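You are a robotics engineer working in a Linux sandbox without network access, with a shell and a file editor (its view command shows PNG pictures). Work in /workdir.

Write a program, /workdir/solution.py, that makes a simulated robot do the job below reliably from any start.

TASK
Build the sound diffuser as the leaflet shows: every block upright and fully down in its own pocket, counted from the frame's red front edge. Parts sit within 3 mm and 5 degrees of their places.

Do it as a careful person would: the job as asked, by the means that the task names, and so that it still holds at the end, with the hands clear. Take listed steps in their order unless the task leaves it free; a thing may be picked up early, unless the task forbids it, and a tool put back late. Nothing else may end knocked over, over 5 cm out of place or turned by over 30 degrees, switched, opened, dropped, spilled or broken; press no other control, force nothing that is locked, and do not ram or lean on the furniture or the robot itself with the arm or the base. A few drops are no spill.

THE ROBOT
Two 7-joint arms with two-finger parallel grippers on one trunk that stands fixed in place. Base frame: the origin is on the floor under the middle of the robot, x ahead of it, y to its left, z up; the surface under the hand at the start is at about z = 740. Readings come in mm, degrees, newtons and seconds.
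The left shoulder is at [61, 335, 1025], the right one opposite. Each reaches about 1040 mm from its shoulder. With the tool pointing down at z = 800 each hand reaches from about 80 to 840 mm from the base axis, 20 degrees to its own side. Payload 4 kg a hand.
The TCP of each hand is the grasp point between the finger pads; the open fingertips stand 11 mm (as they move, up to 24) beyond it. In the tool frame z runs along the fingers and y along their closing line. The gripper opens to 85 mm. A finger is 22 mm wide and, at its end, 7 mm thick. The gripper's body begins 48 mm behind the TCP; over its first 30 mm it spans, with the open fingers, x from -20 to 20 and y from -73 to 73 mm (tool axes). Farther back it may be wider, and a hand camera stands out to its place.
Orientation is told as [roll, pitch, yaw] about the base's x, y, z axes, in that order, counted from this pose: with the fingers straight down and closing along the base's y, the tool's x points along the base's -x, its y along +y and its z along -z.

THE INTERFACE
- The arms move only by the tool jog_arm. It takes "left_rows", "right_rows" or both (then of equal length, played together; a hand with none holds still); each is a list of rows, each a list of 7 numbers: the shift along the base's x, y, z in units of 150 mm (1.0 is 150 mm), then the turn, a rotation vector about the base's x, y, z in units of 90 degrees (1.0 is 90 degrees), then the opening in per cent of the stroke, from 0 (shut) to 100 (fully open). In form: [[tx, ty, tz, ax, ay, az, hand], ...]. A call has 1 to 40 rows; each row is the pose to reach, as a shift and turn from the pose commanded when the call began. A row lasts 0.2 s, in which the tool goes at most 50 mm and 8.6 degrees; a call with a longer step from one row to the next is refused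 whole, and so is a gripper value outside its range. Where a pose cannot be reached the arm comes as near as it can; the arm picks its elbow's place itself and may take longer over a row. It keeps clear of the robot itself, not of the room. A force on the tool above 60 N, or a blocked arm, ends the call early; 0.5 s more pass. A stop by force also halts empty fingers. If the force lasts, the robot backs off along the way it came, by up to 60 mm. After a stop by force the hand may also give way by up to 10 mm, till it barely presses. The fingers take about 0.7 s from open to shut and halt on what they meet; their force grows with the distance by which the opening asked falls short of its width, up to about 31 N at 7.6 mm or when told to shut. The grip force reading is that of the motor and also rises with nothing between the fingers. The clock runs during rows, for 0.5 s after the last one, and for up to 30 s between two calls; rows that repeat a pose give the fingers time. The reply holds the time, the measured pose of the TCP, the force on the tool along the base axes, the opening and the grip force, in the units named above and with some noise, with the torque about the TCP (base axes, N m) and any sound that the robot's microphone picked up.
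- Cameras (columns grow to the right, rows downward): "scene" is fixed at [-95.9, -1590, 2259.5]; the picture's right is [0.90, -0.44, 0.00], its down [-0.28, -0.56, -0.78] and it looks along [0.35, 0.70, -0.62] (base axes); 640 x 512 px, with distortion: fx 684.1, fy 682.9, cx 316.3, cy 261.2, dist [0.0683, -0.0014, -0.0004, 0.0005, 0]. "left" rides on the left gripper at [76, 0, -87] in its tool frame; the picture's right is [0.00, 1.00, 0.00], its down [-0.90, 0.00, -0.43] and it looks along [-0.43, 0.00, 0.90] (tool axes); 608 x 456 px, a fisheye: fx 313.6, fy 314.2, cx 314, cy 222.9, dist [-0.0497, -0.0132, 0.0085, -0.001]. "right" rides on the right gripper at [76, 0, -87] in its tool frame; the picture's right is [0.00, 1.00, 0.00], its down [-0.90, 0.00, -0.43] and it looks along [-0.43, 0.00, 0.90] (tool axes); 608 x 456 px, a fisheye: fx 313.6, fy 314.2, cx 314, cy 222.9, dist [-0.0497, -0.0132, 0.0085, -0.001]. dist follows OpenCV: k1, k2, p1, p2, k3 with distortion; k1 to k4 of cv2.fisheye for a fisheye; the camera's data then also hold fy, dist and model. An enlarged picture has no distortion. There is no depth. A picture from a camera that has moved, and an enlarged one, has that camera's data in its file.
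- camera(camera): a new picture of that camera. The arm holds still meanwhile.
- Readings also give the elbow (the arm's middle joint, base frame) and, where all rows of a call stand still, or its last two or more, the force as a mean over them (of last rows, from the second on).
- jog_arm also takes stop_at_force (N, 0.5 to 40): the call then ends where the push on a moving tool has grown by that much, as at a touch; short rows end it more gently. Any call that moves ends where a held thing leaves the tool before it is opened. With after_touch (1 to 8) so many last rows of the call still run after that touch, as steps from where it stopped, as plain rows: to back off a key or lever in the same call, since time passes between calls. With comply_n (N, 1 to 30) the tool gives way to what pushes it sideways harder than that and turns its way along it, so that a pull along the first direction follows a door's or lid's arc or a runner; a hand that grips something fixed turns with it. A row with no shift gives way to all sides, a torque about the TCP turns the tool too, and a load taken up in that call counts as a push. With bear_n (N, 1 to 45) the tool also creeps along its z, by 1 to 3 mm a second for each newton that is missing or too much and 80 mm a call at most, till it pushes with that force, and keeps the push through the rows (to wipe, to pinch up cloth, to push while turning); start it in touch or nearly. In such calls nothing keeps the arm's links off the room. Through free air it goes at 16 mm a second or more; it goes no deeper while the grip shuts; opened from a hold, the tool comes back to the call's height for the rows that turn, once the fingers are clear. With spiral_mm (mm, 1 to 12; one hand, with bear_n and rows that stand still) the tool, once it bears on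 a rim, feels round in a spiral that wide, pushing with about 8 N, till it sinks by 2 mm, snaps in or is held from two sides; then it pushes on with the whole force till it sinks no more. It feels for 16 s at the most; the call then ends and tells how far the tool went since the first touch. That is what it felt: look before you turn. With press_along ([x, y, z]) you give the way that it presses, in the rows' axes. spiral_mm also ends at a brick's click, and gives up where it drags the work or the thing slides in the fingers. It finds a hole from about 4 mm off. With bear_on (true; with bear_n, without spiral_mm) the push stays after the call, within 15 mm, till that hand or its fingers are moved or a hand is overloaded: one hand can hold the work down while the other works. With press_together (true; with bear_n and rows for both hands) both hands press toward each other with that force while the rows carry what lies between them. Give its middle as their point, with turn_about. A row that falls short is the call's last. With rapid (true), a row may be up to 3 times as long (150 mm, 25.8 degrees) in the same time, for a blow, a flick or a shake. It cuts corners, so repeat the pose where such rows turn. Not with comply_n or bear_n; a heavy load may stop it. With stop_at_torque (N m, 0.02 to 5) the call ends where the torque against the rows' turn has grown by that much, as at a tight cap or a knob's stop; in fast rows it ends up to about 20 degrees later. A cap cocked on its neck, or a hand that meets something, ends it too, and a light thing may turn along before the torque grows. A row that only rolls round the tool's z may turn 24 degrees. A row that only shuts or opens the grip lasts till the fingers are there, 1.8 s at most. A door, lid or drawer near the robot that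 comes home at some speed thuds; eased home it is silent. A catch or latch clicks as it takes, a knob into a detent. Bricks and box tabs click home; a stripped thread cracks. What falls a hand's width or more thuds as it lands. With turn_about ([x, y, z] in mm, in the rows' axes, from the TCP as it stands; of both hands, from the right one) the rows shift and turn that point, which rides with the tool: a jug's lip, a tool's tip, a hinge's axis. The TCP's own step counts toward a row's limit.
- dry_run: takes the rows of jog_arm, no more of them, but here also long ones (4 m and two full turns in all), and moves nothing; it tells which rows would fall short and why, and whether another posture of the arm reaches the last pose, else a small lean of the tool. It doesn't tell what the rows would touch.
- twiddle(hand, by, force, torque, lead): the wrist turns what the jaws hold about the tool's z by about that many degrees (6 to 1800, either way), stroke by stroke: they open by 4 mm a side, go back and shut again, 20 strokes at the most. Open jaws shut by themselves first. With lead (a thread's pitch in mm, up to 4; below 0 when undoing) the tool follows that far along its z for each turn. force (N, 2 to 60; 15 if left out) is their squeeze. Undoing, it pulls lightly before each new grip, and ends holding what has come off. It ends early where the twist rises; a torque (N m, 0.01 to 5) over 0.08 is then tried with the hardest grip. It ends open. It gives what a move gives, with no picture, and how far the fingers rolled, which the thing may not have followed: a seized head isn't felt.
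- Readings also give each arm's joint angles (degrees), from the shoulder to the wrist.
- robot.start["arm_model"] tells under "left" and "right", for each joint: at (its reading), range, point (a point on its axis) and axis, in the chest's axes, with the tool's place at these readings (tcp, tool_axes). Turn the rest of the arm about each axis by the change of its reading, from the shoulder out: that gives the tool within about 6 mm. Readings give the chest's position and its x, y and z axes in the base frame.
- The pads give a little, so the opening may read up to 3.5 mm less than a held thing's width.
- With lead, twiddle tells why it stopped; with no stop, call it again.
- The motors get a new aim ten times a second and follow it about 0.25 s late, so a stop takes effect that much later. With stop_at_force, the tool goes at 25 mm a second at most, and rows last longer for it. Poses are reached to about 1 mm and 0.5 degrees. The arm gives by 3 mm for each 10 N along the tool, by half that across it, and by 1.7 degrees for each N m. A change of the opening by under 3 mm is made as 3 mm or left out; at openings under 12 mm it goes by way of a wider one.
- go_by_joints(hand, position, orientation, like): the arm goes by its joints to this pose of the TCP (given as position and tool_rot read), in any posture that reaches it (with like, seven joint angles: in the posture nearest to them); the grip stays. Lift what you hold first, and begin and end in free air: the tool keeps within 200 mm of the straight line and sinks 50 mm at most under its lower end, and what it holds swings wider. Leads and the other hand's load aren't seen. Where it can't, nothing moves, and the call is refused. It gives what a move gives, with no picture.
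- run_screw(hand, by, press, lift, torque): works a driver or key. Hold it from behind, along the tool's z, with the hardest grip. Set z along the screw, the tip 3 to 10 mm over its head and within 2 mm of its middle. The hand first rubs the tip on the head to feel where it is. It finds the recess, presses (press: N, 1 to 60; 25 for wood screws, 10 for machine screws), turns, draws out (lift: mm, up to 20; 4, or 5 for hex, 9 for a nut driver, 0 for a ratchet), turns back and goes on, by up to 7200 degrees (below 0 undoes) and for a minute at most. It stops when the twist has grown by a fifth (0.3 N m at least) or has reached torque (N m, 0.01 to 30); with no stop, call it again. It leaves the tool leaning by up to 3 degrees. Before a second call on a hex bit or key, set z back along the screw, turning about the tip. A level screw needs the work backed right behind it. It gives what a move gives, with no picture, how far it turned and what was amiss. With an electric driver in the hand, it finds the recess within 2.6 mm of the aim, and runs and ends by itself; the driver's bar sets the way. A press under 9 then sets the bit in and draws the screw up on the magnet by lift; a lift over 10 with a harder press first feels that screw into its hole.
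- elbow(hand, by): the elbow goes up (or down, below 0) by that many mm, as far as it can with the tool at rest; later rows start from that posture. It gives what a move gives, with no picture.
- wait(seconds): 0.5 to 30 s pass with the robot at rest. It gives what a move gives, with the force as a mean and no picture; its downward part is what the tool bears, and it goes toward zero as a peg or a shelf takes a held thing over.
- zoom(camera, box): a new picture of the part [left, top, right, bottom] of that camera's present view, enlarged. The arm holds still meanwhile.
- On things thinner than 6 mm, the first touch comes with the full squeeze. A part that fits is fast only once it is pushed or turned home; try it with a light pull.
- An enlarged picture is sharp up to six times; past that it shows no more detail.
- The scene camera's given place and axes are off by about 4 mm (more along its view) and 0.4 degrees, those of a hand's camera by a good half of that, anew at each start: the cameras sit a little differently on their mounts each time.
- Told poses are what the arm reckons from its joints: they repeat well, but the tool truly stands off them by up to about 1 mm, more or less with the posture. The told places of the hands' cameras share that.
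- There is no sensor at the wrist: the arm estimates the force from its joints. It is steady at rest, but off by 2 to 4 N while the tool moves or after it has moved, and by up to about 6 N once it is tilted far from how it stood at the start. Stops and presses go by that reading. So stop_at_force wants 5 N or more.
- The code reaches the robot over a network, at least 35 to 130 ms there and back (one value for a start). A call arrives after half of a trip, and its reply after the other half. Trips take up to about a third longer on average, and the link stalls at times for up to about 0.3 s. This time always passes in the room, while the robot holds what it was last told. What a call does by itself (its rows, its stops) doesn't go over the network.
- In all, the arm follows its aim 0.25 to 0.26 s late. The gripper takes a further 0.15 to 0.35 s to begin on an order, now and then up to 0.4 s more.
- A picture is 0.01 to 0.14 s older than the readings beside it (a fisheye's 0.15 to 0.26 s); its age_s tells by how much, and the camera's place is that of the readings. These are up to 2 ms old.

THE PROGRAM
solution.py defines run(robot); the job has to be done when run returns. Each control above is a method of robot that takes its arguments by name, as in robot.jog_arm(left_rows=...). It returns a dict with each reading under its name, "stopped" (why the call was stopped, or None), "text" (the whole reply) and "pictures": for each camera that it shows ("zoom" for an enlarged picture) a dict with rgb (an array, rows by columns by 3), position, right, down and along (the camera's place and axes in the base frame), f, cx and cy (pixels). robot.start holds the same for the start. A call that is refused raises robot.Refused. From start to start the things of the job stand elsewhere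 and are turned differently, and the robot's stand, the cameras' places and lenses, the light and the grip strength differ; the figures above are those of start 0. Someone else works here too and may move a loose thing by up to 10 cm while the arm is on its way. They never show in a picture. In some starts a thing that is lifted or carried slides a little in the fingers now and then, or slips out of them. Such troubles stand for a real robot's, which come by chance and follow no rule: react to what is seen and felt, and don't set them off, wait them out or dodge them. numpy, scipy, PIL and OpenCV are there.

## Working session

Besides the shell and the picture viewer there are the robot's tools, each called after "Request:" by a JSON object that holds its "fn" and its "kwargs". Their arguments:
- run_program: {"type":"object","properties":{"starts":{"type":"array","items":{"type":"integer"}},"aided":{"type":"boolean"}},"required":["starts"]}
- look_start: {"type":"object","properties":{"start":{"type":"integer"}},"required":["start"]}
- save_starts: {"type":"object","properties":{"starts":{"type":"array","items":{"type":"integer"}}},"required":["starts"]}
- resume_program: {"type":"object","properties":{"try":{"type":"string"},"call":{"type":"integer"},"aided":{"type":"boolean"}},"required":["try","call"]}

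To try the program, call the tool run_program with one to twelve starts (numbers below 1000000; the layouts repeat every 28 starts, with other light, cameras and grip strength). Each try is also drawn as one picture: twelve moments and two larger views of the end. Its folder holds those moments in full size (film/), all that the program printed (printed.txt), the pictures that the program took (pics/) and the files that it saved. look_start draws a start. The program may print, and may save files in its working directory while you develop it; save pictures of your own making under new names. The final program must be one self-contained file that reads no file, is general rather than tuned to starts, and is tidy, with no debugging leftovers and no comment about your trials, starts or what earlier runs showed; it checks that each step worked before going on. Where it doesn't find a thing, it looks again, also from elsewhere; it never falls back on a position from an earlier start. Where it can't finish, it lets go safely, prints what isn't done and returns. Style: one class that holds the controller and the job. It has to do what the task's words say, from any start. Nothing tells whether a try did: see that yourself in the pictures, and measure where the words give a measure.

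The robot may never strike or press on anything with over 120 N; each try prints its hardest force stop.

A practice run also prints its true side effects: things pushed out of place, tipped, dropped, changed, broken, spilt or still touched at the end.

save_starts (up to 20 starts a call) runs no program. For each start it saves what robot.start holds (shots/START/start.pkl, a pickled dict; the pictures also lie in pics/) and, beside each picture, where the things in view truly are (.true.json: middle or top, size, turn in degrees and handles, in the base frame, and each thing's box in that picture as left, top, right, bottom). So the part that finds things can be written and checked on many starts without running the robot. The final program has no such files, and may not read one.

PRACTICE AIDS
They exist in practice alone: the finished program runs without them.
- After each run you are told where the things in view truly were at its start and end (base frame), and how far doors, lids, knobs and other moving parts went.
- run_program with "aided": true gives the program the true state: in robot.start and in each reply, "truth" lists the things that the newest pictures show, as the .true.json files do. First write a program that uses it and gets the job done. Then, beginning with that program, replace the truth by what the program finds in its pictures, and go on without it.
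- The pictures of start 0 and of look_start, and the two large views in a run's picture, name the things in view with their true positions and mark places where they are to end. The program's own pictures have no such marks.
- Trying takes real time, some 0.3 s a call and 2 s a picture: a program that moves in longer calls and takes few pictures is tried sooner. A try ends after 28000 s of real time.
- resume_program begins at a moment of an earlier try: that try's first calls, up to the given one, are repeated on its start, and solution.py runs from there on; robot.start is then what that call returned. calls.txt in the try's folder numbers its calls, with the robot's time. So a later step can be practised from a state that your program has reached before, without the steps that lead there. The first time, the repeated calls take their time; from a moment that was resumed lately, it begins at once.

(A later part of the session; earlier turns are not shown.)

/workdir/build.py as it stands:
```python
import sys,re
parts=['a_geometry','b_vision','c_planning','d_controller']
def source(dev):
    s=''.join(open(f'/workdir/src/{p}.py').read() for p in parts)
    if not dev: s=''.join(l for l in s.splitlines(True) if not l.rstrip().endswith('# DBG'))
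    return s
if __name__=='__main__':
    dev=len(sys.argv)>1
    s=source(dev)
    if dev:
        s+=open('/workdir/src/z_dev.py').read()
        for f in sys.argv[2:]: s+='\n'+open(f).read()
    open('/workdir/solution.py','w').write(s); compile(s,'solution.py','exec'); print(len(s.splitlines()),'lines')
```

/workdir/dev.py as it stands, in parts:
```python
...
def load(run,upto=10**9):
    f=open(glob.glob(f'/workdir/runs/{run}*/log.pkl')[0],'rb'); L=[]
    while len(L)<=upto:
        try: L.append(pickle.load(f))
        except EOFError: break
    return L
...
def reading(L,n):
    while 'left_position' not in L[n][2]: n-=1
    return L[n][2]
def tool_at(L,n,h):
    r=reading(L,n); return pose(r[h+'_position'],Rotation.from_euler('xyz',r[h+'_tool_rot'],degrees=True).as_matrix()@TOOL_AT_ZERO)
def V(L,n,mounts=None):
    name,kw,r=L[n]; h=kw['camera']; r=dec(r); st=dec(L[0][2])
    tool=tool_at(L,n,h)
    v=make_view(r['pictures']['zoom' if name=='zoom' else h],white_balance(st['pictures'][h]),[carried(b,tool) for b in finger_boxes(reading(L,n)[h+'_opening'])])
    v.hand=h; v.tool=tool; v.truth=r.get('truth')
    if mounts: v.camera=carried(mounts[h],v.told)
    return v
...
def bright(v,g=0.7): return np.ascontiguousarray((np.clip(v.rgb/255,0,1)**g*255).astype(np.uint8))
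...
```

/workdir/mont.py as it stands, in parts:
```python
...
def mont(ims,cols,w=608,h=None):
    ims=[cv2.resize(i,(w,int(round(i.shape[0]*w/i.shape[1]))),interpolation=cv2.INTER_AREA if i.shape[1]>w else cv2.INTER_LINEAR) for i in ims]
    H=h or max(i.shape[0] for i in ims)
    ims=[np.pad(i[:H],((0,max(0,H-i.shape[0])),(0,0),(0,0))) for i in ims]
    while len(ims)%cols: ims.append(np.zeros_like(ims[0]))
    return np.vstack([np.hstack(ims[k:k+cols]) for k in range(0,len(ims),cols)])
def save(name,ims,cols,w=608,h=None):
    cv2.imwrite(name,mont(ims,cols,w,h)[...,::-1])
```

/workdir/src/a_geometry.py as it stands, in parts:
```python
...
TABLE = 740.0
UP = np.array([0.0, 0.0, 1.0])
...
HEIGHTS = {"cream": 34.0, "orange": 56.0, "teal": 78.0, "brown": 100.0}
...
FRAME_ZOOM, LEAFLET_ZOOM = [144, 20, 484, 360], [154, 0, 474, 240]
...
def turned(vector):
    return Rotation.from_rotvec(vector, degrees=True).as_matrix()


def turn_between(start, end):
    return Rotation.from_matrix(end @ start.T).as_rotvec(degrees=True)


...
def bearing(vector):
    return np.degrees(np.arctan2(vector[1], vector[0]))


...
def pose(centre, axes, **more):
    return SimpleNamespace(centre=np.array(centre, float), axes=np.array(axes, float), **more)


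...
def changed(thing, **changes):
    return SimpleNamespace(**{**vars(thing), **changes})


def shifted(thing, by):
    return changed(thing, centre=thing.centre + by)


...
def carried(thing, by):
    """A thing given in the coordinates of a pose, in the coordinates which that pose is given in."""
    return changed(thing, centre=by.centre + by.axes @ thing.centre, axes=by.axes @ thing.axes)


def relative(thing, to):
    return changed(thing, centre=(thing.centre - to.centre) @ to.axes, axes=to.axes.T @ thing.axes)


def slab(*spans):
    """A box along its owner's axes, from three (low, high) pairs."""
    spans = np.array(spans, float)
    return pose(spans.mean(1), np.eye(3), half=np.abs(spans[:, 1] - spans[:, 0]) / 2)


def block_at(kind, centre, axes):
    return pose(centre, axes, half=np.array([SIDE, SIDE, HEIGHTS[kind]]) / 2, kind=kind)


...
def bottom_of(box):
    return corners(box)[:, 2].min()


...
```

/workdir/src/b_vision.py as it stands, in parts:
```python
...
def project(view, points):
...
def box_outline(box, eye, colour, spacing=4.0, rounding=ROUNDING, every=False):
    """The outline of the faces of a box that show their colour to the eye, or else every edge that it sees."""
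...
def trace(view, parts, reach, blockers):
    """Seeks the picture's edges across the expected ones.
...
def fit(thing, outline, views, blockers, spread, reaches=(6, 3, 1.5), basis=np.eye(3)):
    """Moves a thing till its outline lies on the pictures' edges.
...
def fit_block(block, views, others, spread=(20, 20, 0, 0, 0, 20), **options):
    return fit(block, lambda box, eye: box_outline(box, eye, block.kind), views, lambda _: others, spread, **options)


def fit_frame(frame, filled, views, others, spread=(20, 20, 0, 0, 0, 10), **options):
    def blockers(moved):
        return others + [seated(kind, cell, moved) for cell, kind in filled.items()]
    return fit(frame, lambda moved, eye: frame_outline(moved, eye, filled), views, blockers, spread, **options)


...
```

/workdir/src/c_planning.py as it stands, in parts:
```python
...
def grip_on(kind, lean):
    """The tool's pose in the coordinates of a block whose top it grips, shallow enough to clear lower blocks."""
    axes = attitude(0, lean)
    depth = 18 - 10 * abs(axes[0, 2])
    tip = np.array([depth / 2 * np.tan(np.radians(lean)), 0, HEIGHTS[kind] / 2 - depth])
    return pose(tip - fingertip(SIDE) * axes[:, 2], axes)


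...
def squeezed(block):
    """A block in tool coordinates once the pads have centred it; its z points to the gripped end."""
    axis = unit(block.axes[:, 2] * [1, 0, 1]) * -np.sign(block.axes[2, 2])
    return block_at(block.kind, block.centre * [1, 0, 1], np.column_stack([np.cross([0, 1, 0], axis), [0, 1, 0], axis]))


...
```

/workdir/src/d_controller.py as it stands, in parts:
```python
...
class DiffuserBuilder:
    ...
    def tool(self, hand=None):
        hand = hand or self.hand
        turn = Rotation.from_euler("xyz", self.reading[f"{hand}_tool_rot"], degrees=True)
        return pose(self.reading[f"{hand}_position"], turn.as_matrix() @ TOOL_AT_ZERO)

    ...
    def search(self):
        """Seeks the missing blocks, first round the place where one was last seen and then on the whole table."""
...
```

```bash
cd /workdir && cat > tmp/t12.py <<'EOF'
exec(open('/workdir/dev.py').read())
import re
def mounts_of(run):
    t=open(glob.glob(f'/workdir/runs/{run}*/debug.txt')[0]).read(); m={}
    for h,a,b in re.findall(r'mount (\w+) \[([^\]]*)\] \[([^\]]*)\]',t): m[h]=pose(np.array(a.split(),float),turned(np.array(b.split(),float)))
    return m
if __name__=='__main__':
    ims=[]
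    for run,ns in (('009_start4',(60,64,116,139)),('009_start0',(66,121))):
        L=load(run,max(ns)); m=mounts_of(run)
        for n in ns:
            v=V(L,n,m); ims.append(bright(v))
            print(n,v.rgb.shape,[ (t['name'],t['tilt']) for t in v.truth if np.linalg.norm(np.array(t['centre'])-v.tool.centre)<50])
    mont.save('tmp/m.png',ims,3,520)
EOF
python3 tmp/t12.py; cat >> dev.py <<'EOF'
import re
def mounts_of(run):
    t=open(glob.glob(f'/workdir/runs/{run}*/debug.txt')[0]).read(); m={}
    for h,a,b in re.findall(r'mount (\w+) \[([^\]]*)\] \[([^\]]*)\]',t): m[h]=pose(np.array(a.split(),float),turned(np.array(b.split(),float)))
    return m
EOF
cat mont.py
```

```text
60 (456, 608, 3) [('cream diffuser block', 0)]
64 (608, 608, 3) [('cream diffuser block', 0)]
116 (608, 608, 3) [('cream diffuser block', 0)]
139 (608, 608, 3) [('cream diffuser block', 2)]
66 (608, 608, 3) [('cream diffuser block', 0)]
121 (608, 608, 3) [('cream diffuser block', 0)]
import cv2, numpy as np
def mont(ims,cols,w=608,h=None):
    ims=[cv2.resize(i,(w,int(round(i.shape[0]*w/i.shape[1]))),interpolation=cv2.INTER_AREA if i.shape[1]>w else cv2.INTER_LINEAR) for i in ims]
    H=h or max(i.shape[0] for i in ims)
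    ims=[np.pad(i[:H],((0,max(0,H-i.shape[0])),(0,0),(0,0))) for i in ims]
    while len(ims)%cols: ims.append(np.zeros_like(ims[0]))
    return np.vstack([np.hstack(ims[k:k+cols]) for k in range(0,len(ims),cols)])
def save(name,ims,cols,w=608,h=None):
    cv2.imwrite(name,mont(ims,cols,w,h)[...,::-1])
```

View /workdir/tmp/m.png

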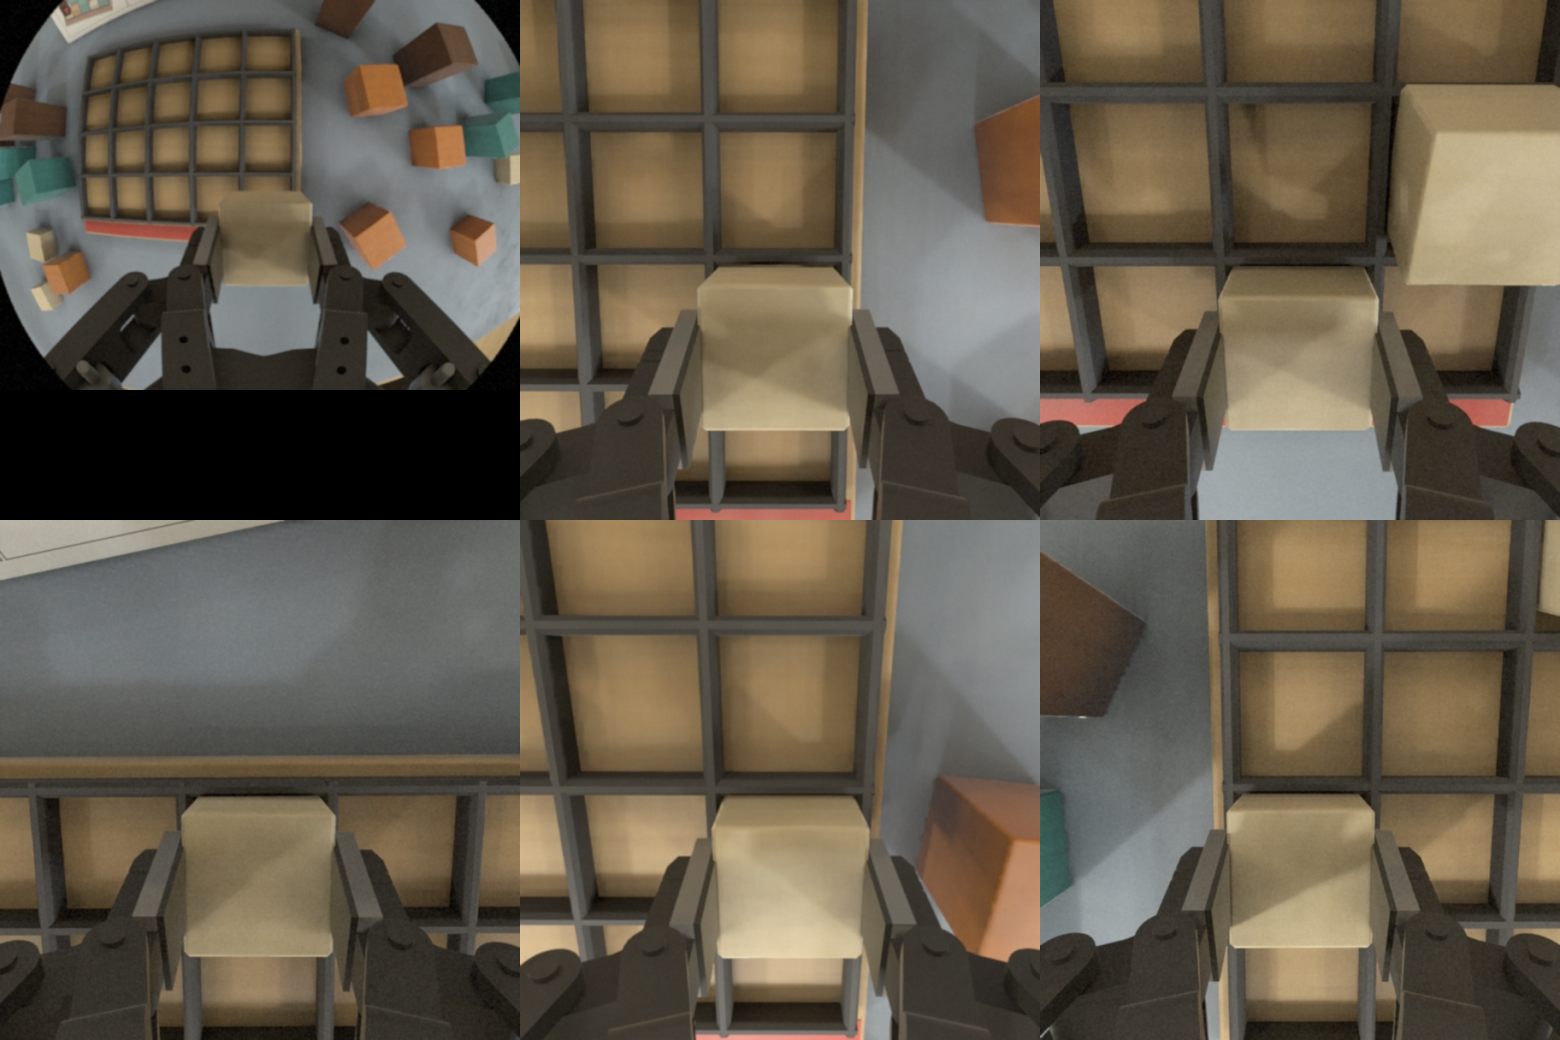

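```bash
cd /workdir && cat > tmp/t13.py <<'EOF'
exec(open('/workdir/dev.py').read())
# collect (grasp prior, held pictures) episodes
def episodes(run):
    L=load(run); m=mounts_of(run); cur=None; out=[]
    for n,(name,kw,r) in enumerate(L):
        if name=='jog_arm' and 'refused' not in r:
            h='left' if 'left_rows' in kw else 'right'
            if kw[h+'_rows'][0][6]==0 and cur is None and abs(r[h+'_opening']-40)<4 and L[n-1][0]=='zoom':
                v=V(L,n-1,m); tool=v.tool; lean=np.degrees(np.arcsin(tool.axes[2,0]))
                best=None
                for k in HEIGHTS:
                    g=grip_on(k,lean); b=carried(relative(block_at(k,np.zeros(3),np.eye(3)),g),tool)
                    if abs(bottom_of(b)-TABLE)<4:
                        b=block_at(k,[*b.centre[:2],TABLE+HEIGHTS[k]/2],turned(UP*bearing(b.axes[:,0])))
                        best=fit_block(b,[v],[],(10,10,0,0,0,10))
                if best is None or best.support<0.6: continue
                cur=dict(run=run,h=h,n=n,lean=lean,held=squeezed(relative(best,tool_at(L,n,h))),views=[])
            elif cur and (kw[h+'_rows'][0][6]>0 or r[h+'_opening']<35):
                out.append(cur); cur=None
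        if name in('camera','zoom') and cur:
            r2=reading(L,n)
            if r2[cur['h']+'_opening']>35:
                v=V(L,n,m); v.n=n; v.kindpic=name; cur['views'].append(v)
    return out
if __name__=='__main__':
    E=[]
    for run in ('009_start4','009_start1','009_start0','009_start3'): E+=episodes(run)
    for e in E:
        s=''
        for v in e['views'][:2]:
            b=carried(e['held'],v.tool)
            t=min(v.truth,key=lambda t:np.linalg.norm(np.array(t['centre'])-b.centre))
            d=(np.array(t['centre'])-b.centre)@b.axes
            if np.linalg.norm(d)<20: s+=f" {np.round(d,1)} t{t['tilt']}"
        e['true']=s
        for v in e['views']:
            v.colours={k:v.colours[k].astype(np.float16) for k in (e['held'].kind,'any')}; v.rgb=v.rgb.astype(np.float16)
    pickle.dump(E,open('tmp/held_eps.pkl','wb'))
    D=[]
    for e in E:
        if e['true']:
            d=np.array([np.array(x.split(),float) for x in re.findall(r'\[([^\]]*)\]',e['true'])]).mean(0); D.append(d)
            if np.abs(d).max()>1.3: print(e['run'],e['n'],e['held'].kind,round(e['lean']),e['true'])
    print(len(E),np.median(D,0),np.std(D,0))
EOF
python3 tmp/t13.py; ls -la tmp/held_eps.pkl; grep -n "DROPPED\|found\|left the tool" runs/009_start1/debug.txt | cut -c1-200
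```

```text
009_start4 310 orange 25  [-0.5 -0.4 -3.1] t1 [-0.7 -0.1 -3.4] t1
009_start1 54 cream 18  [-1.   0.8 -2.8] t0 [-0.6  1.1 -2.5] t1
009_start3 54 cream 18  [ 3.5  0.6 -0. ] t0 [ 3.2  0.8 -0.1] t2
009_start3 77 cream 18  [ 3.3  1.1 -0.1] t0 [ 2.2  1.1 -0.1] t1
009_start3 100 cream 18  [ 1.7  0.2 -0.1] t0 [ 2.   0.8 -0.4] t2
009_start3 124 cream 8  [ 1.2  0.7 -0.5] t0 [1.8 0.3 0.4] t0
009_start3 196 orange 18  [ 2.1  1.3 -0.7] t1 [2.7 1.  0.4] t1
009_start3 219 orange 18  [ 2.9  0.1 -0.4] t0 [ 2.4  0.8 -0.2] t0
009_start3 244 orange 18  [2.2 0.6 0.2] t1 [2.5 1.2 0.1] t1
009_start3 267 orange 18  [ 2.3  0.7 -0.7] t0 [ 2.2  1.1 -0.3] t0
009_start3 290 teal 18  [ 2.4  0.5 -0.5] t0 [ 2.6  1.3 -0.3] t0
009_start3 314 teal 18  [ 2.6  0.  -0.1] t0 [2.4 0.8 0.3] t0
009_start3 337 teal 18  [2.1 1.9 0.2] t1 [ 1.2  0.9 -0. ] t1
81 [0.1 0.  0. ] [1.09 0.62 0.6 ]
-rw-r--r-- 1 agent agent 810872614 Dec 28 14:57 tmp/held_eps.pkl
57:stopped stopped in row 6 (left hand): the held thing left the tool; the commanded pose is now the measured one [481.7 233.4 900. ]
58:DROPPED cream [481.7 233.4 900. ] 28.8
60:found cream [524.19 277.94 757.  ] 0.0 0.92
122:[294][296][298][300]found orange [ 515.88 -333.6   768.  ] 0.0 0.95
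146:stopped stopped in row 5 (right hand): the held thing left the tool; the commanded pose is now the measured one [ 746.2 -451.1  936. ]
147:DROPPED teal [ 745.9 -451.4  943.3] 0.0
148:[344][346][348][350]found teal [ 699.34 -503.51  760.  ] 90.0 0.84
```

```bash
cd /workdir && head -4 runs/009_start3/debug.txt | cut -c1-150; grep -n -A32 "teal.*left" runs/009_start3/debug.txt | sed -n '/^[0-9]*.5[0-9][0-9] teal/,$p' | sed -n 12,60p | cut -c1-150; cat > tmp/t14.py <<'EOF'
exec(open('/workdir/dev.py').read())
for run in ('009_start0','009_start1','009_start3','009_start4'):
    L=load(run,45); m=mounts_of(run)
    t=[x for x in L[0][2]['truth'] if 'frame' in x['name']][0]
    yaw=t['yaw']; print(run,t['centre'],yaw)
    zs=[n for n,(name,kw,r) in enumerate(L) if name=='zoom' and kw['box']==FRAME_ZOOM]
    fr=re.search(r'frame \[([^\]]*)\] (\S+)',open(glob.glob(f'runs/{run}*/debug.txt')[0]).read())
    f0=pose(np.array(fr.group(1).split(),float),turned(UP*float(fr.group(2))))
    tc=np.array([*t['centre'][:2],TABLE])+7*f0.axes[:,1]
    for n in zs:
        v=V(L,n,m); f=fit_frame(f0,{},[v],[],spread=(20,20,3,0,0,10))
        v2=V(L,n); g=fit_frame(f0,{},[v2],[],spread=(20,20,3,0,0,10))
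        print('  ',n,v.hand,round(bearing(v.tool.axes[:,0])),'cal',f.centre-tc,round(bearing(f.axes[:,0]),2),round(f.support,2),' raw',g.centre-tc,round(bearing(g.axes[:,0]),2))
EOF
python3 tmp/t14.py
```

```text
[6][8][10][12][15][17][19][21]frame [ 500.75 -144.68  740.  ] 2.6 0.67
[23][25][28][30]mount left [0.67 0.48 0.41] [ 0.08 -0.01 -0.01] 0.77
[34][36][39][41]mount right [ 2.87 -0.72  1.43] [-0.2  -0.03  0.02] 0.77
[43]plan (np.float32(0.99938405), ['obcto', 'tcbob', 'ctobc', 'botct'])
168:551 teal [674.43 125.36 779.  ] -> (1, 1) left 8 -14 -87 3.15
169-[380]  look [ 1.42 -1.36 -0.  ] 0.74 34 62.0
170-[384]  close [-1.    0.35 -0.  ] 0.3 0.8 44
171-[388]  held [-0.85 -0.68  1.3 ] [-0.01 -0.   -0.  ] 0.85 72
172-  hover [ 0.79  0.43 -0.35] 0.1
173-[392]  held [-1.7  -0.09  0.39] [-0.   -1.52  0.01] 0.89 72
174-  low [-0.4  -0.38  0.38] 0.02 0.73 113 [0.17 0.11]
175-  miss [0.33 0.46 0.  ]
176-stopped stopped in row 8 (left hand): the force on the tool changed by as much as was asked; the commanded pose now lies on the row's line, as far
177-[396]  held [ 0.06 -0.56  0.35] [-0.01  0.   -0.  ] 0.72 72
178-  insert 0 0 gap 8.48 [0.9, 1.9, -1.9]
179-[398]  held [-0.11  0.52  0.41] [0.01 0.01 0.  ] 0.72 72
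180-  low [-0.57 -0.03  0.05] 0.01 0.77 113 [0.16 0.11]
181-  miss [ 0.71 -0.11  0.  ]
182-  miss [-0.29  0.29  0.  ]
183-stopped stopped in row 8 (left hand): the force on the tool changed by as much as was asked; the commanded pose now lies on the row's line, as far
184-[403]  held [-0.2  -0.23  0.33] [-0.  0. -0.] 0.73 72
185-  insert 0 0 gap 8.17 [-0.3, 1.6, -0.7]
186-[405]  held [-0.16  0.09 -0.09] [0. 0. 0.] 0.72 72
187-  low [ 0.29  0.09 -0.16] 0.02 0.77 120 [0.18 0.11]
188-  miss [0.62 0.2  0.  ]
189-  miss [-0.38 -0.4   0.  ]
190-stopped stopped in row 8 (left hand): the force on the tool changed by as much as was asked; the commanded pose now lies on the row's line, as far
191-[410]  held [ 0.01  0.42 -0.5 ] [0. 0. 0.] 0.74 72
192-  insert 1.3 0 gap 8.79 [0.5, 1.1, -0.5]
193-[412]  held [ 0.19 -0.43 -0.08] [-0.01  0.01  0.  ] 0.74 72
194-  low [0.36 0.18 0.01] 0.01 0.76 127 [0.15 0.11]
195-  miss [-0.16  0.28  0.  ]
196-[416]  held [ 0.29 -0.08  0.18] [-0.  0.  0.] 0.71 72
197-  insert -1.3 0 gap -2.01 [-1.1, 2.3, -1.5]
198-[419]  seat (1, 1) [-0.91 -0.11 -1.44] 0.38 0.93 34
199-606 brown [671.69 -57.75 790.  ] -> (0, 0) left 25 -26 -87 0.94
200-[423]frame not shown 0.81 37
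009_start0 [693.0, -50.0, 755.0] -88.0
   23 left -31 cal [-0.2  -0.72  0.09] -87.99 0.76  raw [ 0.29 -1.58 -2.39] -87.92
   25 left -86 cal [-0.26 -0.69  0.2 ] -88.0 0.83  raw [-0.61 -1.   -2.42] -87.94
   28 left 23 cal [ 0.   -0.7   0.27] -88.03 0.76  raw [ 0.45 -0.96 -2.37] -87.96
   30 left -16 cal [-0.31 -0.53 -0.02] -88.04 0.85  raw [-0.64 -0.81 -2.64] -87.97
   34 right 24 cal [-0.86 -2.64  0.14] -87.75 0.73  raw [-1.62 -6.08 -0.15] -87.84
   36 right -31 cal [-0.43 -2.12  0.73] -87.77 0.8  raw [-3.62 -3.43  0.8 ] -87.83
   39 right 79 cal [-0.74 -2.3   0.01] -87.84 0.77  raw [ 1.55 -4.85  0.11] -87.91
   41 right 9 cal [-0.86 -2.68  0.14] -87.8 0.85  raw [-2.4  -5.7   0.55] -87.85
009_start1 [725.0, -142.0, 755.0] 167.0
   23 left -36 cal [-0.35  0.52 -0.14] 167.83 0.7  raw [-2.13  0.51 -0.91] 167.64
   25 left -91 cal [-0.39  0.28 -0.57] 167.87 0.69  raw [-1.46  1.59 -1.37] 167.69
   28 left 19 cal [-0.4   0.29  0.09] 167.79 0.65  raw [-1.5  -1.23 -0.32] 167.64
   30 left -21 cal [-0.27  0.51 -0.13] 167.79 0.73  raw [-2.03  0.04 -0.5 ] 167.65
   34 right 15 cal [-1.23 -0.26 -0.32] 167.43 0.71  raw [ 0.86  2.67 -3.44] 167.58
   36 right -40 cal [-0.99 -0.19 -0.35] 167.48 0.66  raw [ 2.2   0.23 -3.98] 167.63
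   39 right 70 cal [-0.97 -0.03 -0.53] 167.4 0.66  raw [-2.44  2.83 -4.13] 167.56
   41 right 1 cal [-1.12  0.06 -0.18] 167.5 0.75  raw [ 0.39  2.46 -4.13] 167.66
009_start3 [499.0, -156.0, 755.0] 3.0
   23 left -47 cal [0.2  0.38 0.1 ] 2.75 0.77  raw [0.65 0.81 0.49] 2.74
   25 left -102 cal [0.52 0.27 0.39] 2.76 0.75  raw [1.1  0.02 0.75] 2.75
   28 left 7 cal [0.57 0.35 0.07] 2.75 0.73  raw [0.6  0.98 0.42] 2.74
   30 left -33 cal [ 0.23  0.32 -0.27] 2.78 0.81  raw [0.73 0.73 0.07] 2.77
   34 right 23 cal [1.73 1.33 0.5 ] 2.74 0.81  raw [0.77 3.88 2.21] 2.77
   36 right -32 cal [1.19 1.34 0.14] 2.94 0.71  raw [2.85 3.56 1.69] 2.96
   39 right 78 cal [ 1.3   1.31 -0.14] 2.77 0.74  raw [-1.33  2.09  1.37] 2.79
   41 right 8 cal [1.55 1.47 0.01] 2.86 0.8  raw [1.62 4.26 1.54] 2.88
009_start4 [647.0, 47.0, 755.0] -97.0
   23 left -26 cal [-1.24 -0.32 -0.06] -96.92 0.74  raw [-1.51 -0.89  1.69] -96.85
   25 left -81 cal [-0.75 -0.38  0.24] -96.91 0.81  raw [-1.13 -0.75  1.99] -96.83
   28 left 29 cal [-0.74 -0.34 -0.18] -96.92 0.78  raw [-0.24 -0.58  1.53] -96.82
   30 left -11 cal [-0.85 -0.28  0.  ] -96.88 0.83  raw [-0.29 -0.75  1.66] -96.75
   33 right 33 cal [-0.92  0.25 -0.25] -96.66 0.74  raw [-1.56  1.95  2.29] -96.69
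   35 right -22 cal [-0.83  0.63  0.15] -96.64 0.78  raw [0.6  1.89 2.56] -96.67
   38 right 88 cal [-0.96  0.54 -0.28] -96.63 0.75  raw [-2.61  1.45  2.12] -96.66
   40 right 18 cal [-0.69  0.37  0.05] -96.61 0.83  raw [0.01 2.34 2.3 ] -96.66
```

```bash
cd /workdir && cat > tmp/t15.py <<'EOF'
exec(open('/workdir/dev.py').read())
E=pickle.load(open('tmp/held_eps.pkl','rb'))
def fit_slide(block,view,others):
    def fitted(guess):
        return fit(guess, lambda box, eye: box_outline(box, eye, block.kind, 3.0, every=True),[changed(view,cover=[])],lambda _:others,(0.5,0.5,1.5,0,0,0),(2,1.5),block.axes)
    return [fitted(shifted(block,-down*block.axes[:,2])) for down in range(-9,16,3)]
def work(e):
    out=[]
    for v in e['views']:
        if v.kindpic!='zoom': continue
        v.rgb=v.rgb.astype(np.float32); v.colours={k:c.astype(np.float32) for k,c in v.colours.items()}
        b=carried(e['held'],v.tool)
        others=[slab((0,2000),(-1000,1000),(700,770))]
        fs=fit_slide(b,v,others)
        best=max(fs,key=lambda f:f.support)
        top=pose(b.centre+b.axes[:,2]*(b.half[2]-7),b.axes)
        sw=[max(f.support for f in fit_slide(carried(relative(b,top),carried(pose([0,0,0],turned([0,s,0])),top)),v,others)) for s in (-10,-4,4,10)]
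        out.append((e['run'][-6:],v.n,e['held'].kind,round(e['lean']),relative(fs[3],b).centre,fs[3].support,relative(best,b).centre,best.support,np.array(sw)))
    return out
from multiprocessing import Pool
R=[r for o in Pool(os.cpu_count()).map(work,E) for r in o]
pickle.dump(R,open('tmp/slide.pkl','wb'))
print(os.cpu_count(),len(R))
for k in HEIGHTS:
    S=[r for r in R if r[2]==k]
    print(k,len(S),'h0',np.median([r[4] for r in S],0),np.std([r[4] for r in S],0),'sup',np.percentile([r[5] for r in S],[0,5,25,50]),'sw',np.median([r[8] for r in S],0))
for r in R:
    if abs(r[6][2])>1.8 or r[7]<0.6: print(r[:4],r[4],round(r[5],2),r[6],round(r[7],2))
EOF
time python3 tmp/t15.py
```

```text
2 162
cream 38 h0 [ 0.    0.01 -0.35] [0.27 0.23 0.73] sup [0.3  0.37 0.52 0.62] sw [0.63 0.62 0.61 0.5 ]
orange 42 h0 [ 0.21  0.15 -0.46] [0.28 0.2  0.7 ] sup [0.5  0.56 0.62 0.67] sw [0.72 0.68 0.65 0.51]
teal 44 h0 [ 0.23 -0.17 -0.88] [0.24 0.4  0.44] sup [0.55 0.57 0.72 0.88] sw [0.73 0.9  0.69 0.54]
brown 38 h0 [ 0.25 -0.05 -1.18] [0.34 0.34 0.7 ] sup [0.6  0.64 0.71 0.78] sw [0.73 0.88 0.71 0.59]
('start4', 164, 'cream', 8) [-0.46  0.02 -1.19] 0.72 [-0.04  0.22 -1.85] 0.78
('start4', 244, 'orange', 18) [ 0.6  -0.09 -0.4 ] 0.67 [ 0.92 -0.52 -2.47] 0.8
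('start4', 275, 'orange', 18) [ 0.33  0.3  -0.56] 0.62 [ 0.5   0.11 -2.06] 0.69
('start4', 298, 'orange', 18) [ 0.01 -0.02 -0.02] 0.68 [ 0.39  0.4  -2.34] 0.77
('start4', 317, 'orange', 25) [-0.56  0.19 -2.96] 0.65 [ 0.11  0.32 -4.91] 0.84
('start4', 321, 'orange', 25) [-0.33  0.29 -0.6 ] 0.68 [-0.08 -0.04 -4.98] 0.81
('start4', 340, 'teal', 18) [ 0.34  0.01 -0.91] 0.85 [ 0.5  -0.04 -1.83] 0.87
('start4', 364, 'teal', 18) [ 0.29  0.21 -1.51] 0.95 [ 0.43  0.13 -2.05] 0.98
('start4', 448, 'teal', 18) [ 0.01 -0.38 -1.48] 0.96 [ 0.14 -0.46 -2.04] 0.97
('start4', 452, 'teal', 18) [-0.03 -0.69 -1.05] 0.91 [ 0.2  -0.87 -1.88] 0.98
('start4', 519, 'brown', 18) [ 0.7   0.13 -1.17] 0.84 [ 0.84  0.15 -1.83] 0.87
('start4', 525, 'brown', 18) [ 0.27  0.02 -0.73] 0.9 [ 0.49  0.17 -1.94] 0.92
('start4', 573, 'brown', 18) [ 0.28  0.12 -1.26] 0.88 [ 0.43  0.11 -1.84] 0.89
('start4', 592, 'brown', 40) [ 0.32 -0.26 -2.2 ] 0.84 [ 0.26 -0.29 -3.48] 0.89
('start4', 597, 'brown', 40) [ 0.61  0.01 -2.07] 0.7 [ 0.61 -0.08 -2.83] 0.77
('start1', 61, 'cream', 18) [-0.24  0.29 -1.86] 0.47 [ 0.39  0.34 -4.67] 0.69
('start1', 65, 'cream', 18) [ 0.06  0.12 -0.21] 0.35 [ 0.74  0.43 -4.6 ] 0.71
('start1', 132, 'cream', 25) [ 0.1  -0.28  0.1 ] 0.38 [-1.13  0.17  3.57] 0.56
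('start1', 137, 'cream', 25) [-0.1  -0.14  0.39] 0.58 [-0.1  -0.14  0.39] 0.58
('start1', 174, 'cream', 25) [-0.05 -0.24 -0.07] 0.42 [-1.08  0.24  3.73] 0.56
('start1', 178, 'cream', 25) [-0.06 -0.12  1.36] 0.6 [-0.06 -0.12  1.36] 0.6
('start1', 207, 'orange', 25) [-0.21  0.42 -1.18] 0.91 [-0.06  0.58 -2.43] 0.92
('start1', 211, 'orange', 25) [-0.29  0.65 -1.8 ] 0.92 [-0.23  0.63 -2.69] 1.0
('start1', 230, 'orange', 18) [ 0.11  0.21 -0.81] 0.64 [ 0.48  0.5  -3.57] 0.78
('start1', 253, 'orange', 33) [-0.18  0.16 -0.83] 0.69 [-0.11  0.44 -4.45] 0.92
('start1', 280, 'orange', 18) [0.11 0.03 0.15] 0.57 [0.11 0.03 0.15] 0.57
('start1', 320, 'orange', 18) [ 0.22  0.36 -1.03] 0.63 [ 0.68  0.55 -2.16] 0.85
('start1', 322, 'orange', 18) [ 0.    0.31 -0.36] 0.62 [ 0.32  0.59 -2.11] 0.79
('start1', 328, 'orange', 18) [ 0.21  0.36 -1.07] 0.75 [ 0.64  0.54 -2.13] 0.87
('start1', 366, 'teal', 18) [ 0.47  0.02 -0.62] 0.69 [ 0.76  0.4  -2.46] 0.87
('start1', 370, 'teal', 18) [ 0.23  0.09 -0.81] 0.7 [ 0.51  0.47 -1.87] 0.85
('start1', 389, 'teal', 25) [ 0.07  0.24 -1.47] 0.85 [ 0.2   0.29 -2.34] 0.88
('start1', 487, 'brown', 25) [-0.69  0.35 -1.42] 0.85 [-0.45  0.5  -2.52] 0.85
('start1', 491, 'brown', 25) [-0.25  0.21 -2.21] 0.73 [-0.07  0.27 -3.96] 0.88
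('start1', 511, 'brown', 25) [-0.37  0.33 -2.27] 0.75 [-0.4   0.34 -2.98] 0.79
('start1', 515, 'brown', 25) [-0.46  0.17 -1.36] 0.67 [-0.29  0.23 -2.56] 0.78
('start1', 534, 'brown', 40) [ 0.01  0.4  -1.43] 0.7 [-0.47  0.51 -4.14] 0.8
('start1', 539, 'brown', 40) [-0.44  0.43 -1.86] 0.8 [-0.7   0.43 -3.17] 0.84
('start1', 582, 'brown', 33) [-0.17 -0.24 -2.16] 0.71 [-0.13 -0.2  -3.13] 0.76
('start1', 586, 'brown', 33) [-0.13 -0.34 -2.11] 0.67 [-0.07 -0.4  -3.04] 0.81
('start0', 89, 'cream', 25) [-0.17  0.13 -0.87] 0.46 [ 0.37  0.38 -2.37] 0.66
('start0', 144, 'cream', 25) [ 0.21 -0.26 -0.98] 0.62 [ 0.43 -0.01 -1.9 ] 0.81
('start0', 163, 'cream', 25) [ 0.33 -0.26  0.33] 0.53 [-0.83 -0.32 -6.49] 0.66
('start0', 167, 'cream', 25) [ 0.41 -0.3  -0.18] 0.58 [-0.73 -0.4  -6.43] 0.65
('start0', 201, 'orange', 18) [ 0.07 -0.01  0.35] 0.57 [ 0.07 -0.01  0.35] 0.57
('start0', 244, 'orange', 18) [0.11 0.19 0.02] 0.63 [ 0.42  0.62 -2.11] 0.75
('start0', 248, 'orange', 18) [ 0.25  0.28 -1.07] 0.67 [ 0.61  0.54 -2.03] 0.85
('start0', 267, 'orange', 25) [0.16 0.15 0.63] 0.69 [ 0.29  0.78 -1.91] 0.79
('start0', 344, 'teal', 18) [ 0.36 -0.34 -1.31] 0.94 [ 0.58 -0.26 -2.03] 0.96
('start0', 373, 'teal', 25) [ 0.25 -0.15 -1.43] 0.96 [ 0.44 -0.08 -3.25] 0.97
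('start0', 393, 'teal', 18) [-0.    0.65 -1.27] 0.94 [ 0.16  0.8  -1.87] 0.99
('start0', 440, 'brown', 25) [-0.02  0.73 -0.93] 0.75 [ 0.15  0.99 -1.99] 0.96
('start0', 466, 'brown', 25) [-0.33  0.79 -0.81] 0.75 [-0.15  1.17 -1.99] 0.98
('start0', 471, 'brown', 25) [ 0.06  0.55 -0.86] 0.9 [ 0.23  0.78 -2.01] 0.98
('start0', 514, 'brown', 33) [ 0.34 -0.18 -2.  ] 0.89 [ 0.34 -0.18 -2.72] 0.94
('start0', 520, 'brown', 33) [ 0.56 -0.29 -1.92] 0.88 [ 0.59 -0.27 -2.52] 0.94
('start0', 539, 'brown', 33) [ 0.29 -0.31 -1.6 ] 0.93 [ 0.22 -0.32 -2.62] 0.93
('start0', 545, 'brown', 33) [ 0.16 -0.13 -1.35] 0.88 [ 0.13 -0.2  -2.68] 0.92
('start3', 61, 'cream', 18) [ 0.38 -0.04  1.11] 0.3 [-0.1   0.33  9.99] 0.55
('start3', 65, 'cream', 18) [0.4  0.32 0.8 ] 0.48 [0.4  0.32 0.8 ] 0.48
('start3', 84, 'cream', 18) [0.32 0.01 0.53] 0.45 [0.02 0.13 1.29] 0.46
('start3', 88, 'cream', 18) [0.3  0.34 0.43] 0.49 [-0.08  0.45  1.28] 0.51
('start3', 160, 'cream', 18) [ 0.28 -0.04 -0.34] 0.69 [ 0.8  -0.49 -3.45] 0.72
('start3', 179, 'orange', 33) [ 0.19 -0.15 -1.03] 0.71 [ 0.23 -0.3  -1.85] 0.77
('start3', 183, 'orange', 33) [ 0.34  0.09 -1.36] 0.73 [ 0.36 -0.09 -2.29] 0.77
('start3', 226, 'orange', 18) [ 0.29 -0.02 -0.45] 0.63 [ 0.54 -0.19 -2.13] 0.66
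('start3', 232, 'orange', 18) [ 0.03  0.1  -0.48] 0.59 [ 0.03  0.1  -0.48] 0.59
('start3', 251, 'orange', 18) [ 0.35 -0.07 -0.05] 0.53 [ 0.35 -0.07 -0.05] 0.53
('start3', 255, 'orange', 18) [0.29 0.05 0.39] 0.56 [-0.12  0.19  1.32] 0.58
('start3', 274, 'orange', 18) [ 0.59  0.12 -0.53] 0.67 [ 0.84 -0.25 -2.12] 0.71
('start3', 302, 'teal', 18) [ 0.36 -0.14  0.6 ] 0.55 [ 0.36 -0.14  0.6 ] 0.55
('start3', 321, 'teal', 18) [ 0.08 -0.45 -1.18] 0.92 [ 0.21 -0.59 -1.8 ] 0.97
('start3', 325, 'teal', 18) [ 0.04 -0.37 -1.11] 0.83 [ 0.3  -0.55 -1.91] 0.96
('start3', 369, 'teal', 18) [ 0.28 -0.09 -0.34] 0.72 [ 0.62 -0.37 -2.22] 0.76
('start3', 507, 'brown', 18) [-0.11  0.1  -0.47] 0.73 [ 0.22 -0.4  -2.55] 0.85
('start3', 512, 'brown', 18) [ 0.05  0.05 -0.41] 0.75 [ 0.51 -0.59 -3.03] 0.78
real	0m24.764s
user	0m34.207s
sys	0m3.704s
```

```bash
cd /workdir && cat > tmp/t16.py <<'EOF'
exec(open('/workdir/dev.py').read())
E=pickle.load(open('tmp/held_eps.pkl','rb'))
want=[('start3',61),('start1',132),('start0',163),('start1',253),('start1',230),('start4',592)]
ims=[]
for run,n in want:
    for e in E:
        for v in e['views']:
            if e['run'].endswith(run) and v.n==n:
                v.rgb=v.rgb.astype(np.float32); v.colours={k:c.astype(np.float32) for k,c in v.colours.items()}
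                b=carried(e['held'],v.tool); v.cover=[]
                parts=box_outline(b,v.camera.centre,b.kind,3.0,every=True)
                c=project(v,b.centre+b.axes[:,2]*b.half[2]); x0,y0=int(c[0])-130,int(c[1])-150
                im=cv2.resize(bright(v)[y0:y0+260,x0:x0+260],None,fx=2,fy=2,interpolation=cv2.INTER_CUBIC)
                t=trace(v,parts,2,[])
                for row in t:
                    p=(project(v,row[:3])-[x0,y0]+.5)*2; q=(project(v,row[:3]+row[3:6]*row[6])-[x0,y0]+.5)*2
                    cv2.circle(im,tuple(np.int32(p)),1,(255,0,0),-1)
                    if row[8]>.5: cv2.circle(im,tuple(np.int32(q)),1,(0,255,0),-1)
                ims.append(im)
mont.save('tmp/m.png',ims,3,520)
EOF
python3 tmp/t16.py
```

```text
(no output)
```

View /workdir/tmp/m.png

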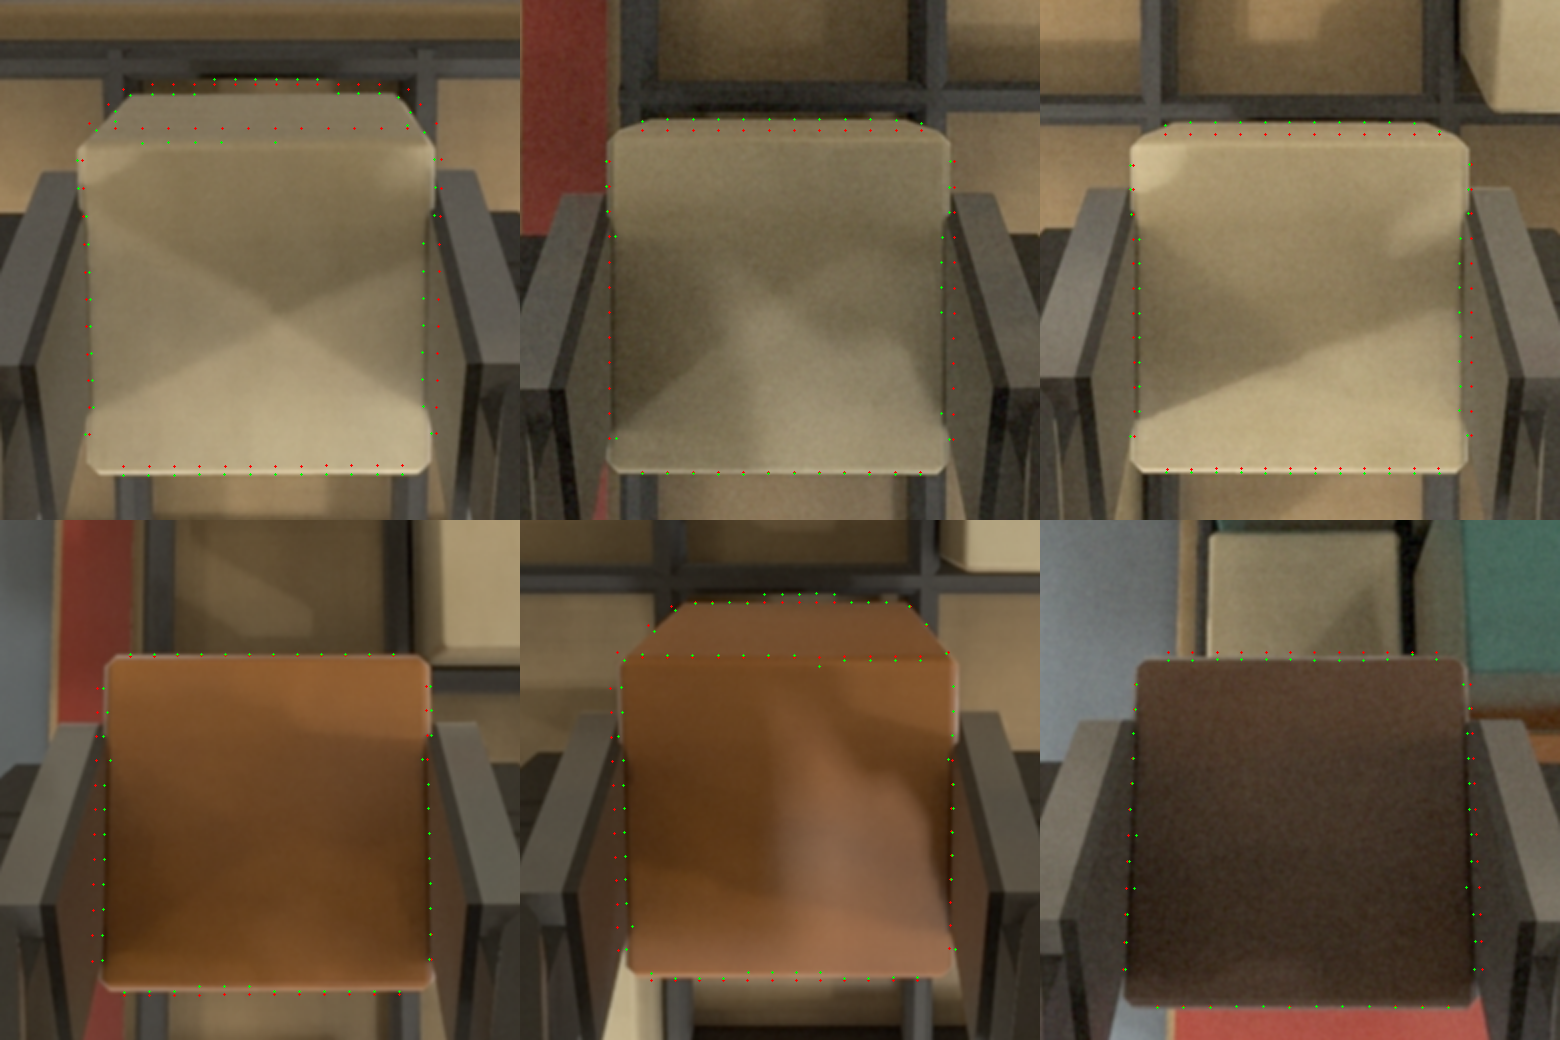

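```bash
cd /workdir && cat > tmp/t17.py <<'EOF'
exec(open('/workdir/dev.py').read())
E=pickle.load(open('tmp/held_eps.pkl','rb'))
want=[('start3',54),('start3',77),('start1',125),('start0',156),('start1',246),('start4',585)]
ims=[]
for run,n in want:
    for e in E:
        if e['run'].endswith(run) and e['n']==n:
            L=load(e['run'],n); v=V(L,n-1,mounts_of(e['run']))
            b=carried(e['held'],tool_at(L,n,e['h'])); print(relative(tool_at(L,n,e['h']),v.tool).centre, turn_between(v.tool.axes,tool_at(L,n,e['h']).axes),L[n-1][2]['pictures']['zoom'].get('age_s'))
            parts=box_outline(b,v.camera.centre,b.kind,3.0)
            c=project(v,b.centre+b.axes[:,2]*b.half[2]); x0,y0=int(c[0])-150,int(c[1])-170
            im=cv2.resize(bright(v)[y0:y0+300,x0:x0+300],None,fx=2,fy=2,interpolation=cv2.INTER_CUBIC)
            t=trace(v,parts,1.5,[])
            for row in t:
                p=(project(v,row[:3])-[x0,y0]+.5)*2; q=(project(v,row[:3]+row[3:6]*row[6])-[x0,y0]+.5)*2
                cv2.circle(im,tuple(np.int32(p)),2,(255,0,0),-1)
                if row[8]>.5: cv2.circle(im,tuple(np.int32(q)),1,(0,255,0),-1)
            ims.append(im)
mont.save('tmp/m.png',ims,3,500)
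EOF
python3 tmp/t17.py
```

```text
[ 0.16 -0.02 -0.16] [0. 0. 0.] 0.228
[0. 0. 0.] [0. 0. 0.] 0.202
[-0.03 -0.09 -0.02] [0. 0. 0.] 0.229
[-0.11 -0.18 -0.05] [0. 0. 0.] 0.193
[ 0.05  0.   -0.08] [ 0.  -0.   0.1] 0.166
[ 0.07  0.22 -0.07] [ 0.05  0.09 -0.  ] 0.21
```

View /workdir/tmp/m.png

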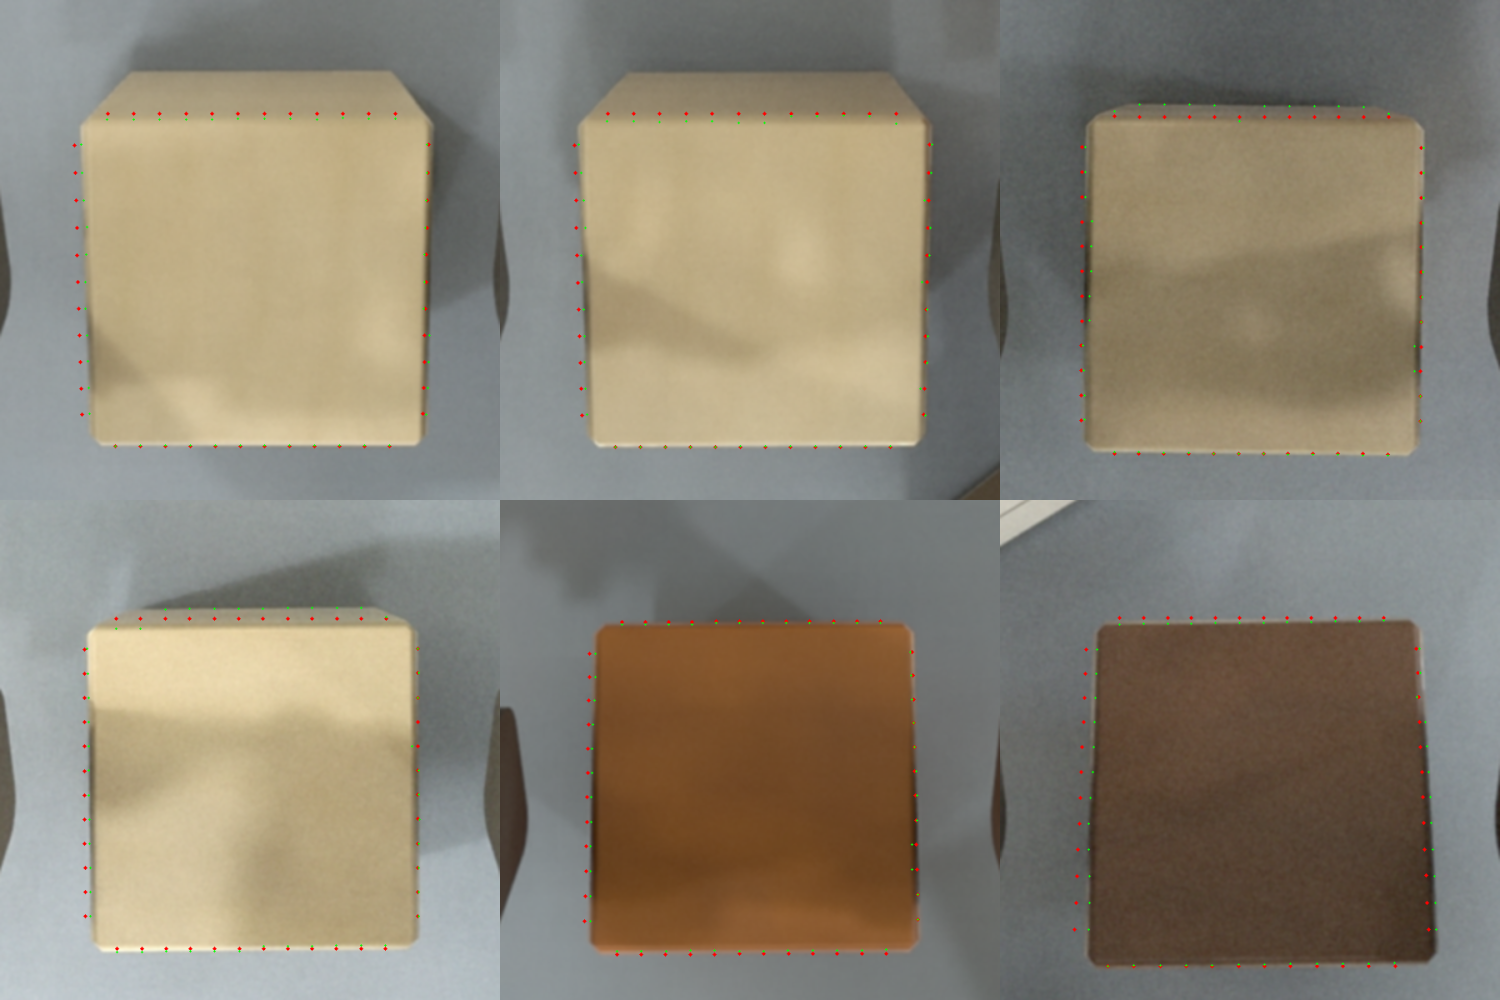

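```bash
cd /workdir && rm tmp/slide.pkl; for s in 0 1 3 4; do echo == $s; grep -A1 "frame not shown" runs/009_start$s/debug.txt | grep -v "^--" | cut -c1-60 | paste - - ; done; grep -h "  low" runs/009_start*/debug.txt | sed 's/.*\] \([0-9.]*\) \([0-9.]*\) \([0-9]*\) \[.*/\2 \3/' | sort -n | head -12 | paste -s; grep -h "  low" runs/009_start*/debug.txt | sed 's/.*\] \([0-9.]*\) \([0-9.]*\) \([0-9]*\) \[.*/\3/' | sort -n | head -12 | paste -s
```

```text
== 0
== 1
[499]frame not shown 0.22 85	  look [ 0.91  0.51 -0.  ] 0.94 36 62.0
[522]frame not shown 0.39 81	  look [-2.   -1.68 -0.  ] 0.75 36 62.0
== 3
[285]frame not shown 0.67 33	  look [ 0.43  0.59 -0.  ] 0.69 36 62.0
[423]frame not shown 0.81 37	  look [ 0.77 -0.1  -0.  ] 0.86 36 62.0
[442]frame not shown 0.43 99	  seat (0, 0) [ 0.43 -0.45 -0.17] 0.56 0.97 36
[495]frame not shown 0.3 12	  look [ 0.9  -1.59 -0.  ] 1.0 36 62.0
== 4
[146]frame not shown 0.29 20	  look [-0.28  0.39 -0.  ] 1.0 36 62.0
[375]frame not shown 0.92 13	  look [ 0.13  0.84 -0.  ] 0.8 36 62.0
[528]frame not shown 0.42 194	  seat (3, 1) [ 0.16 -0.1  -0.99] 0.71 0.92 36
[580]frame not shown 0.44 14	  look [ 0.49 -0.32 -0.  ] 0.92 36 62.0
0.45 91	0.46 48	0.5 230	0.52 87	0.53 178	0.54 128	0.54 151	0.54 63	0.55 176	0.55 224	0.58 139	0.59 197
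24	43	48	48	48	59	60	63	63	65	68	73
```

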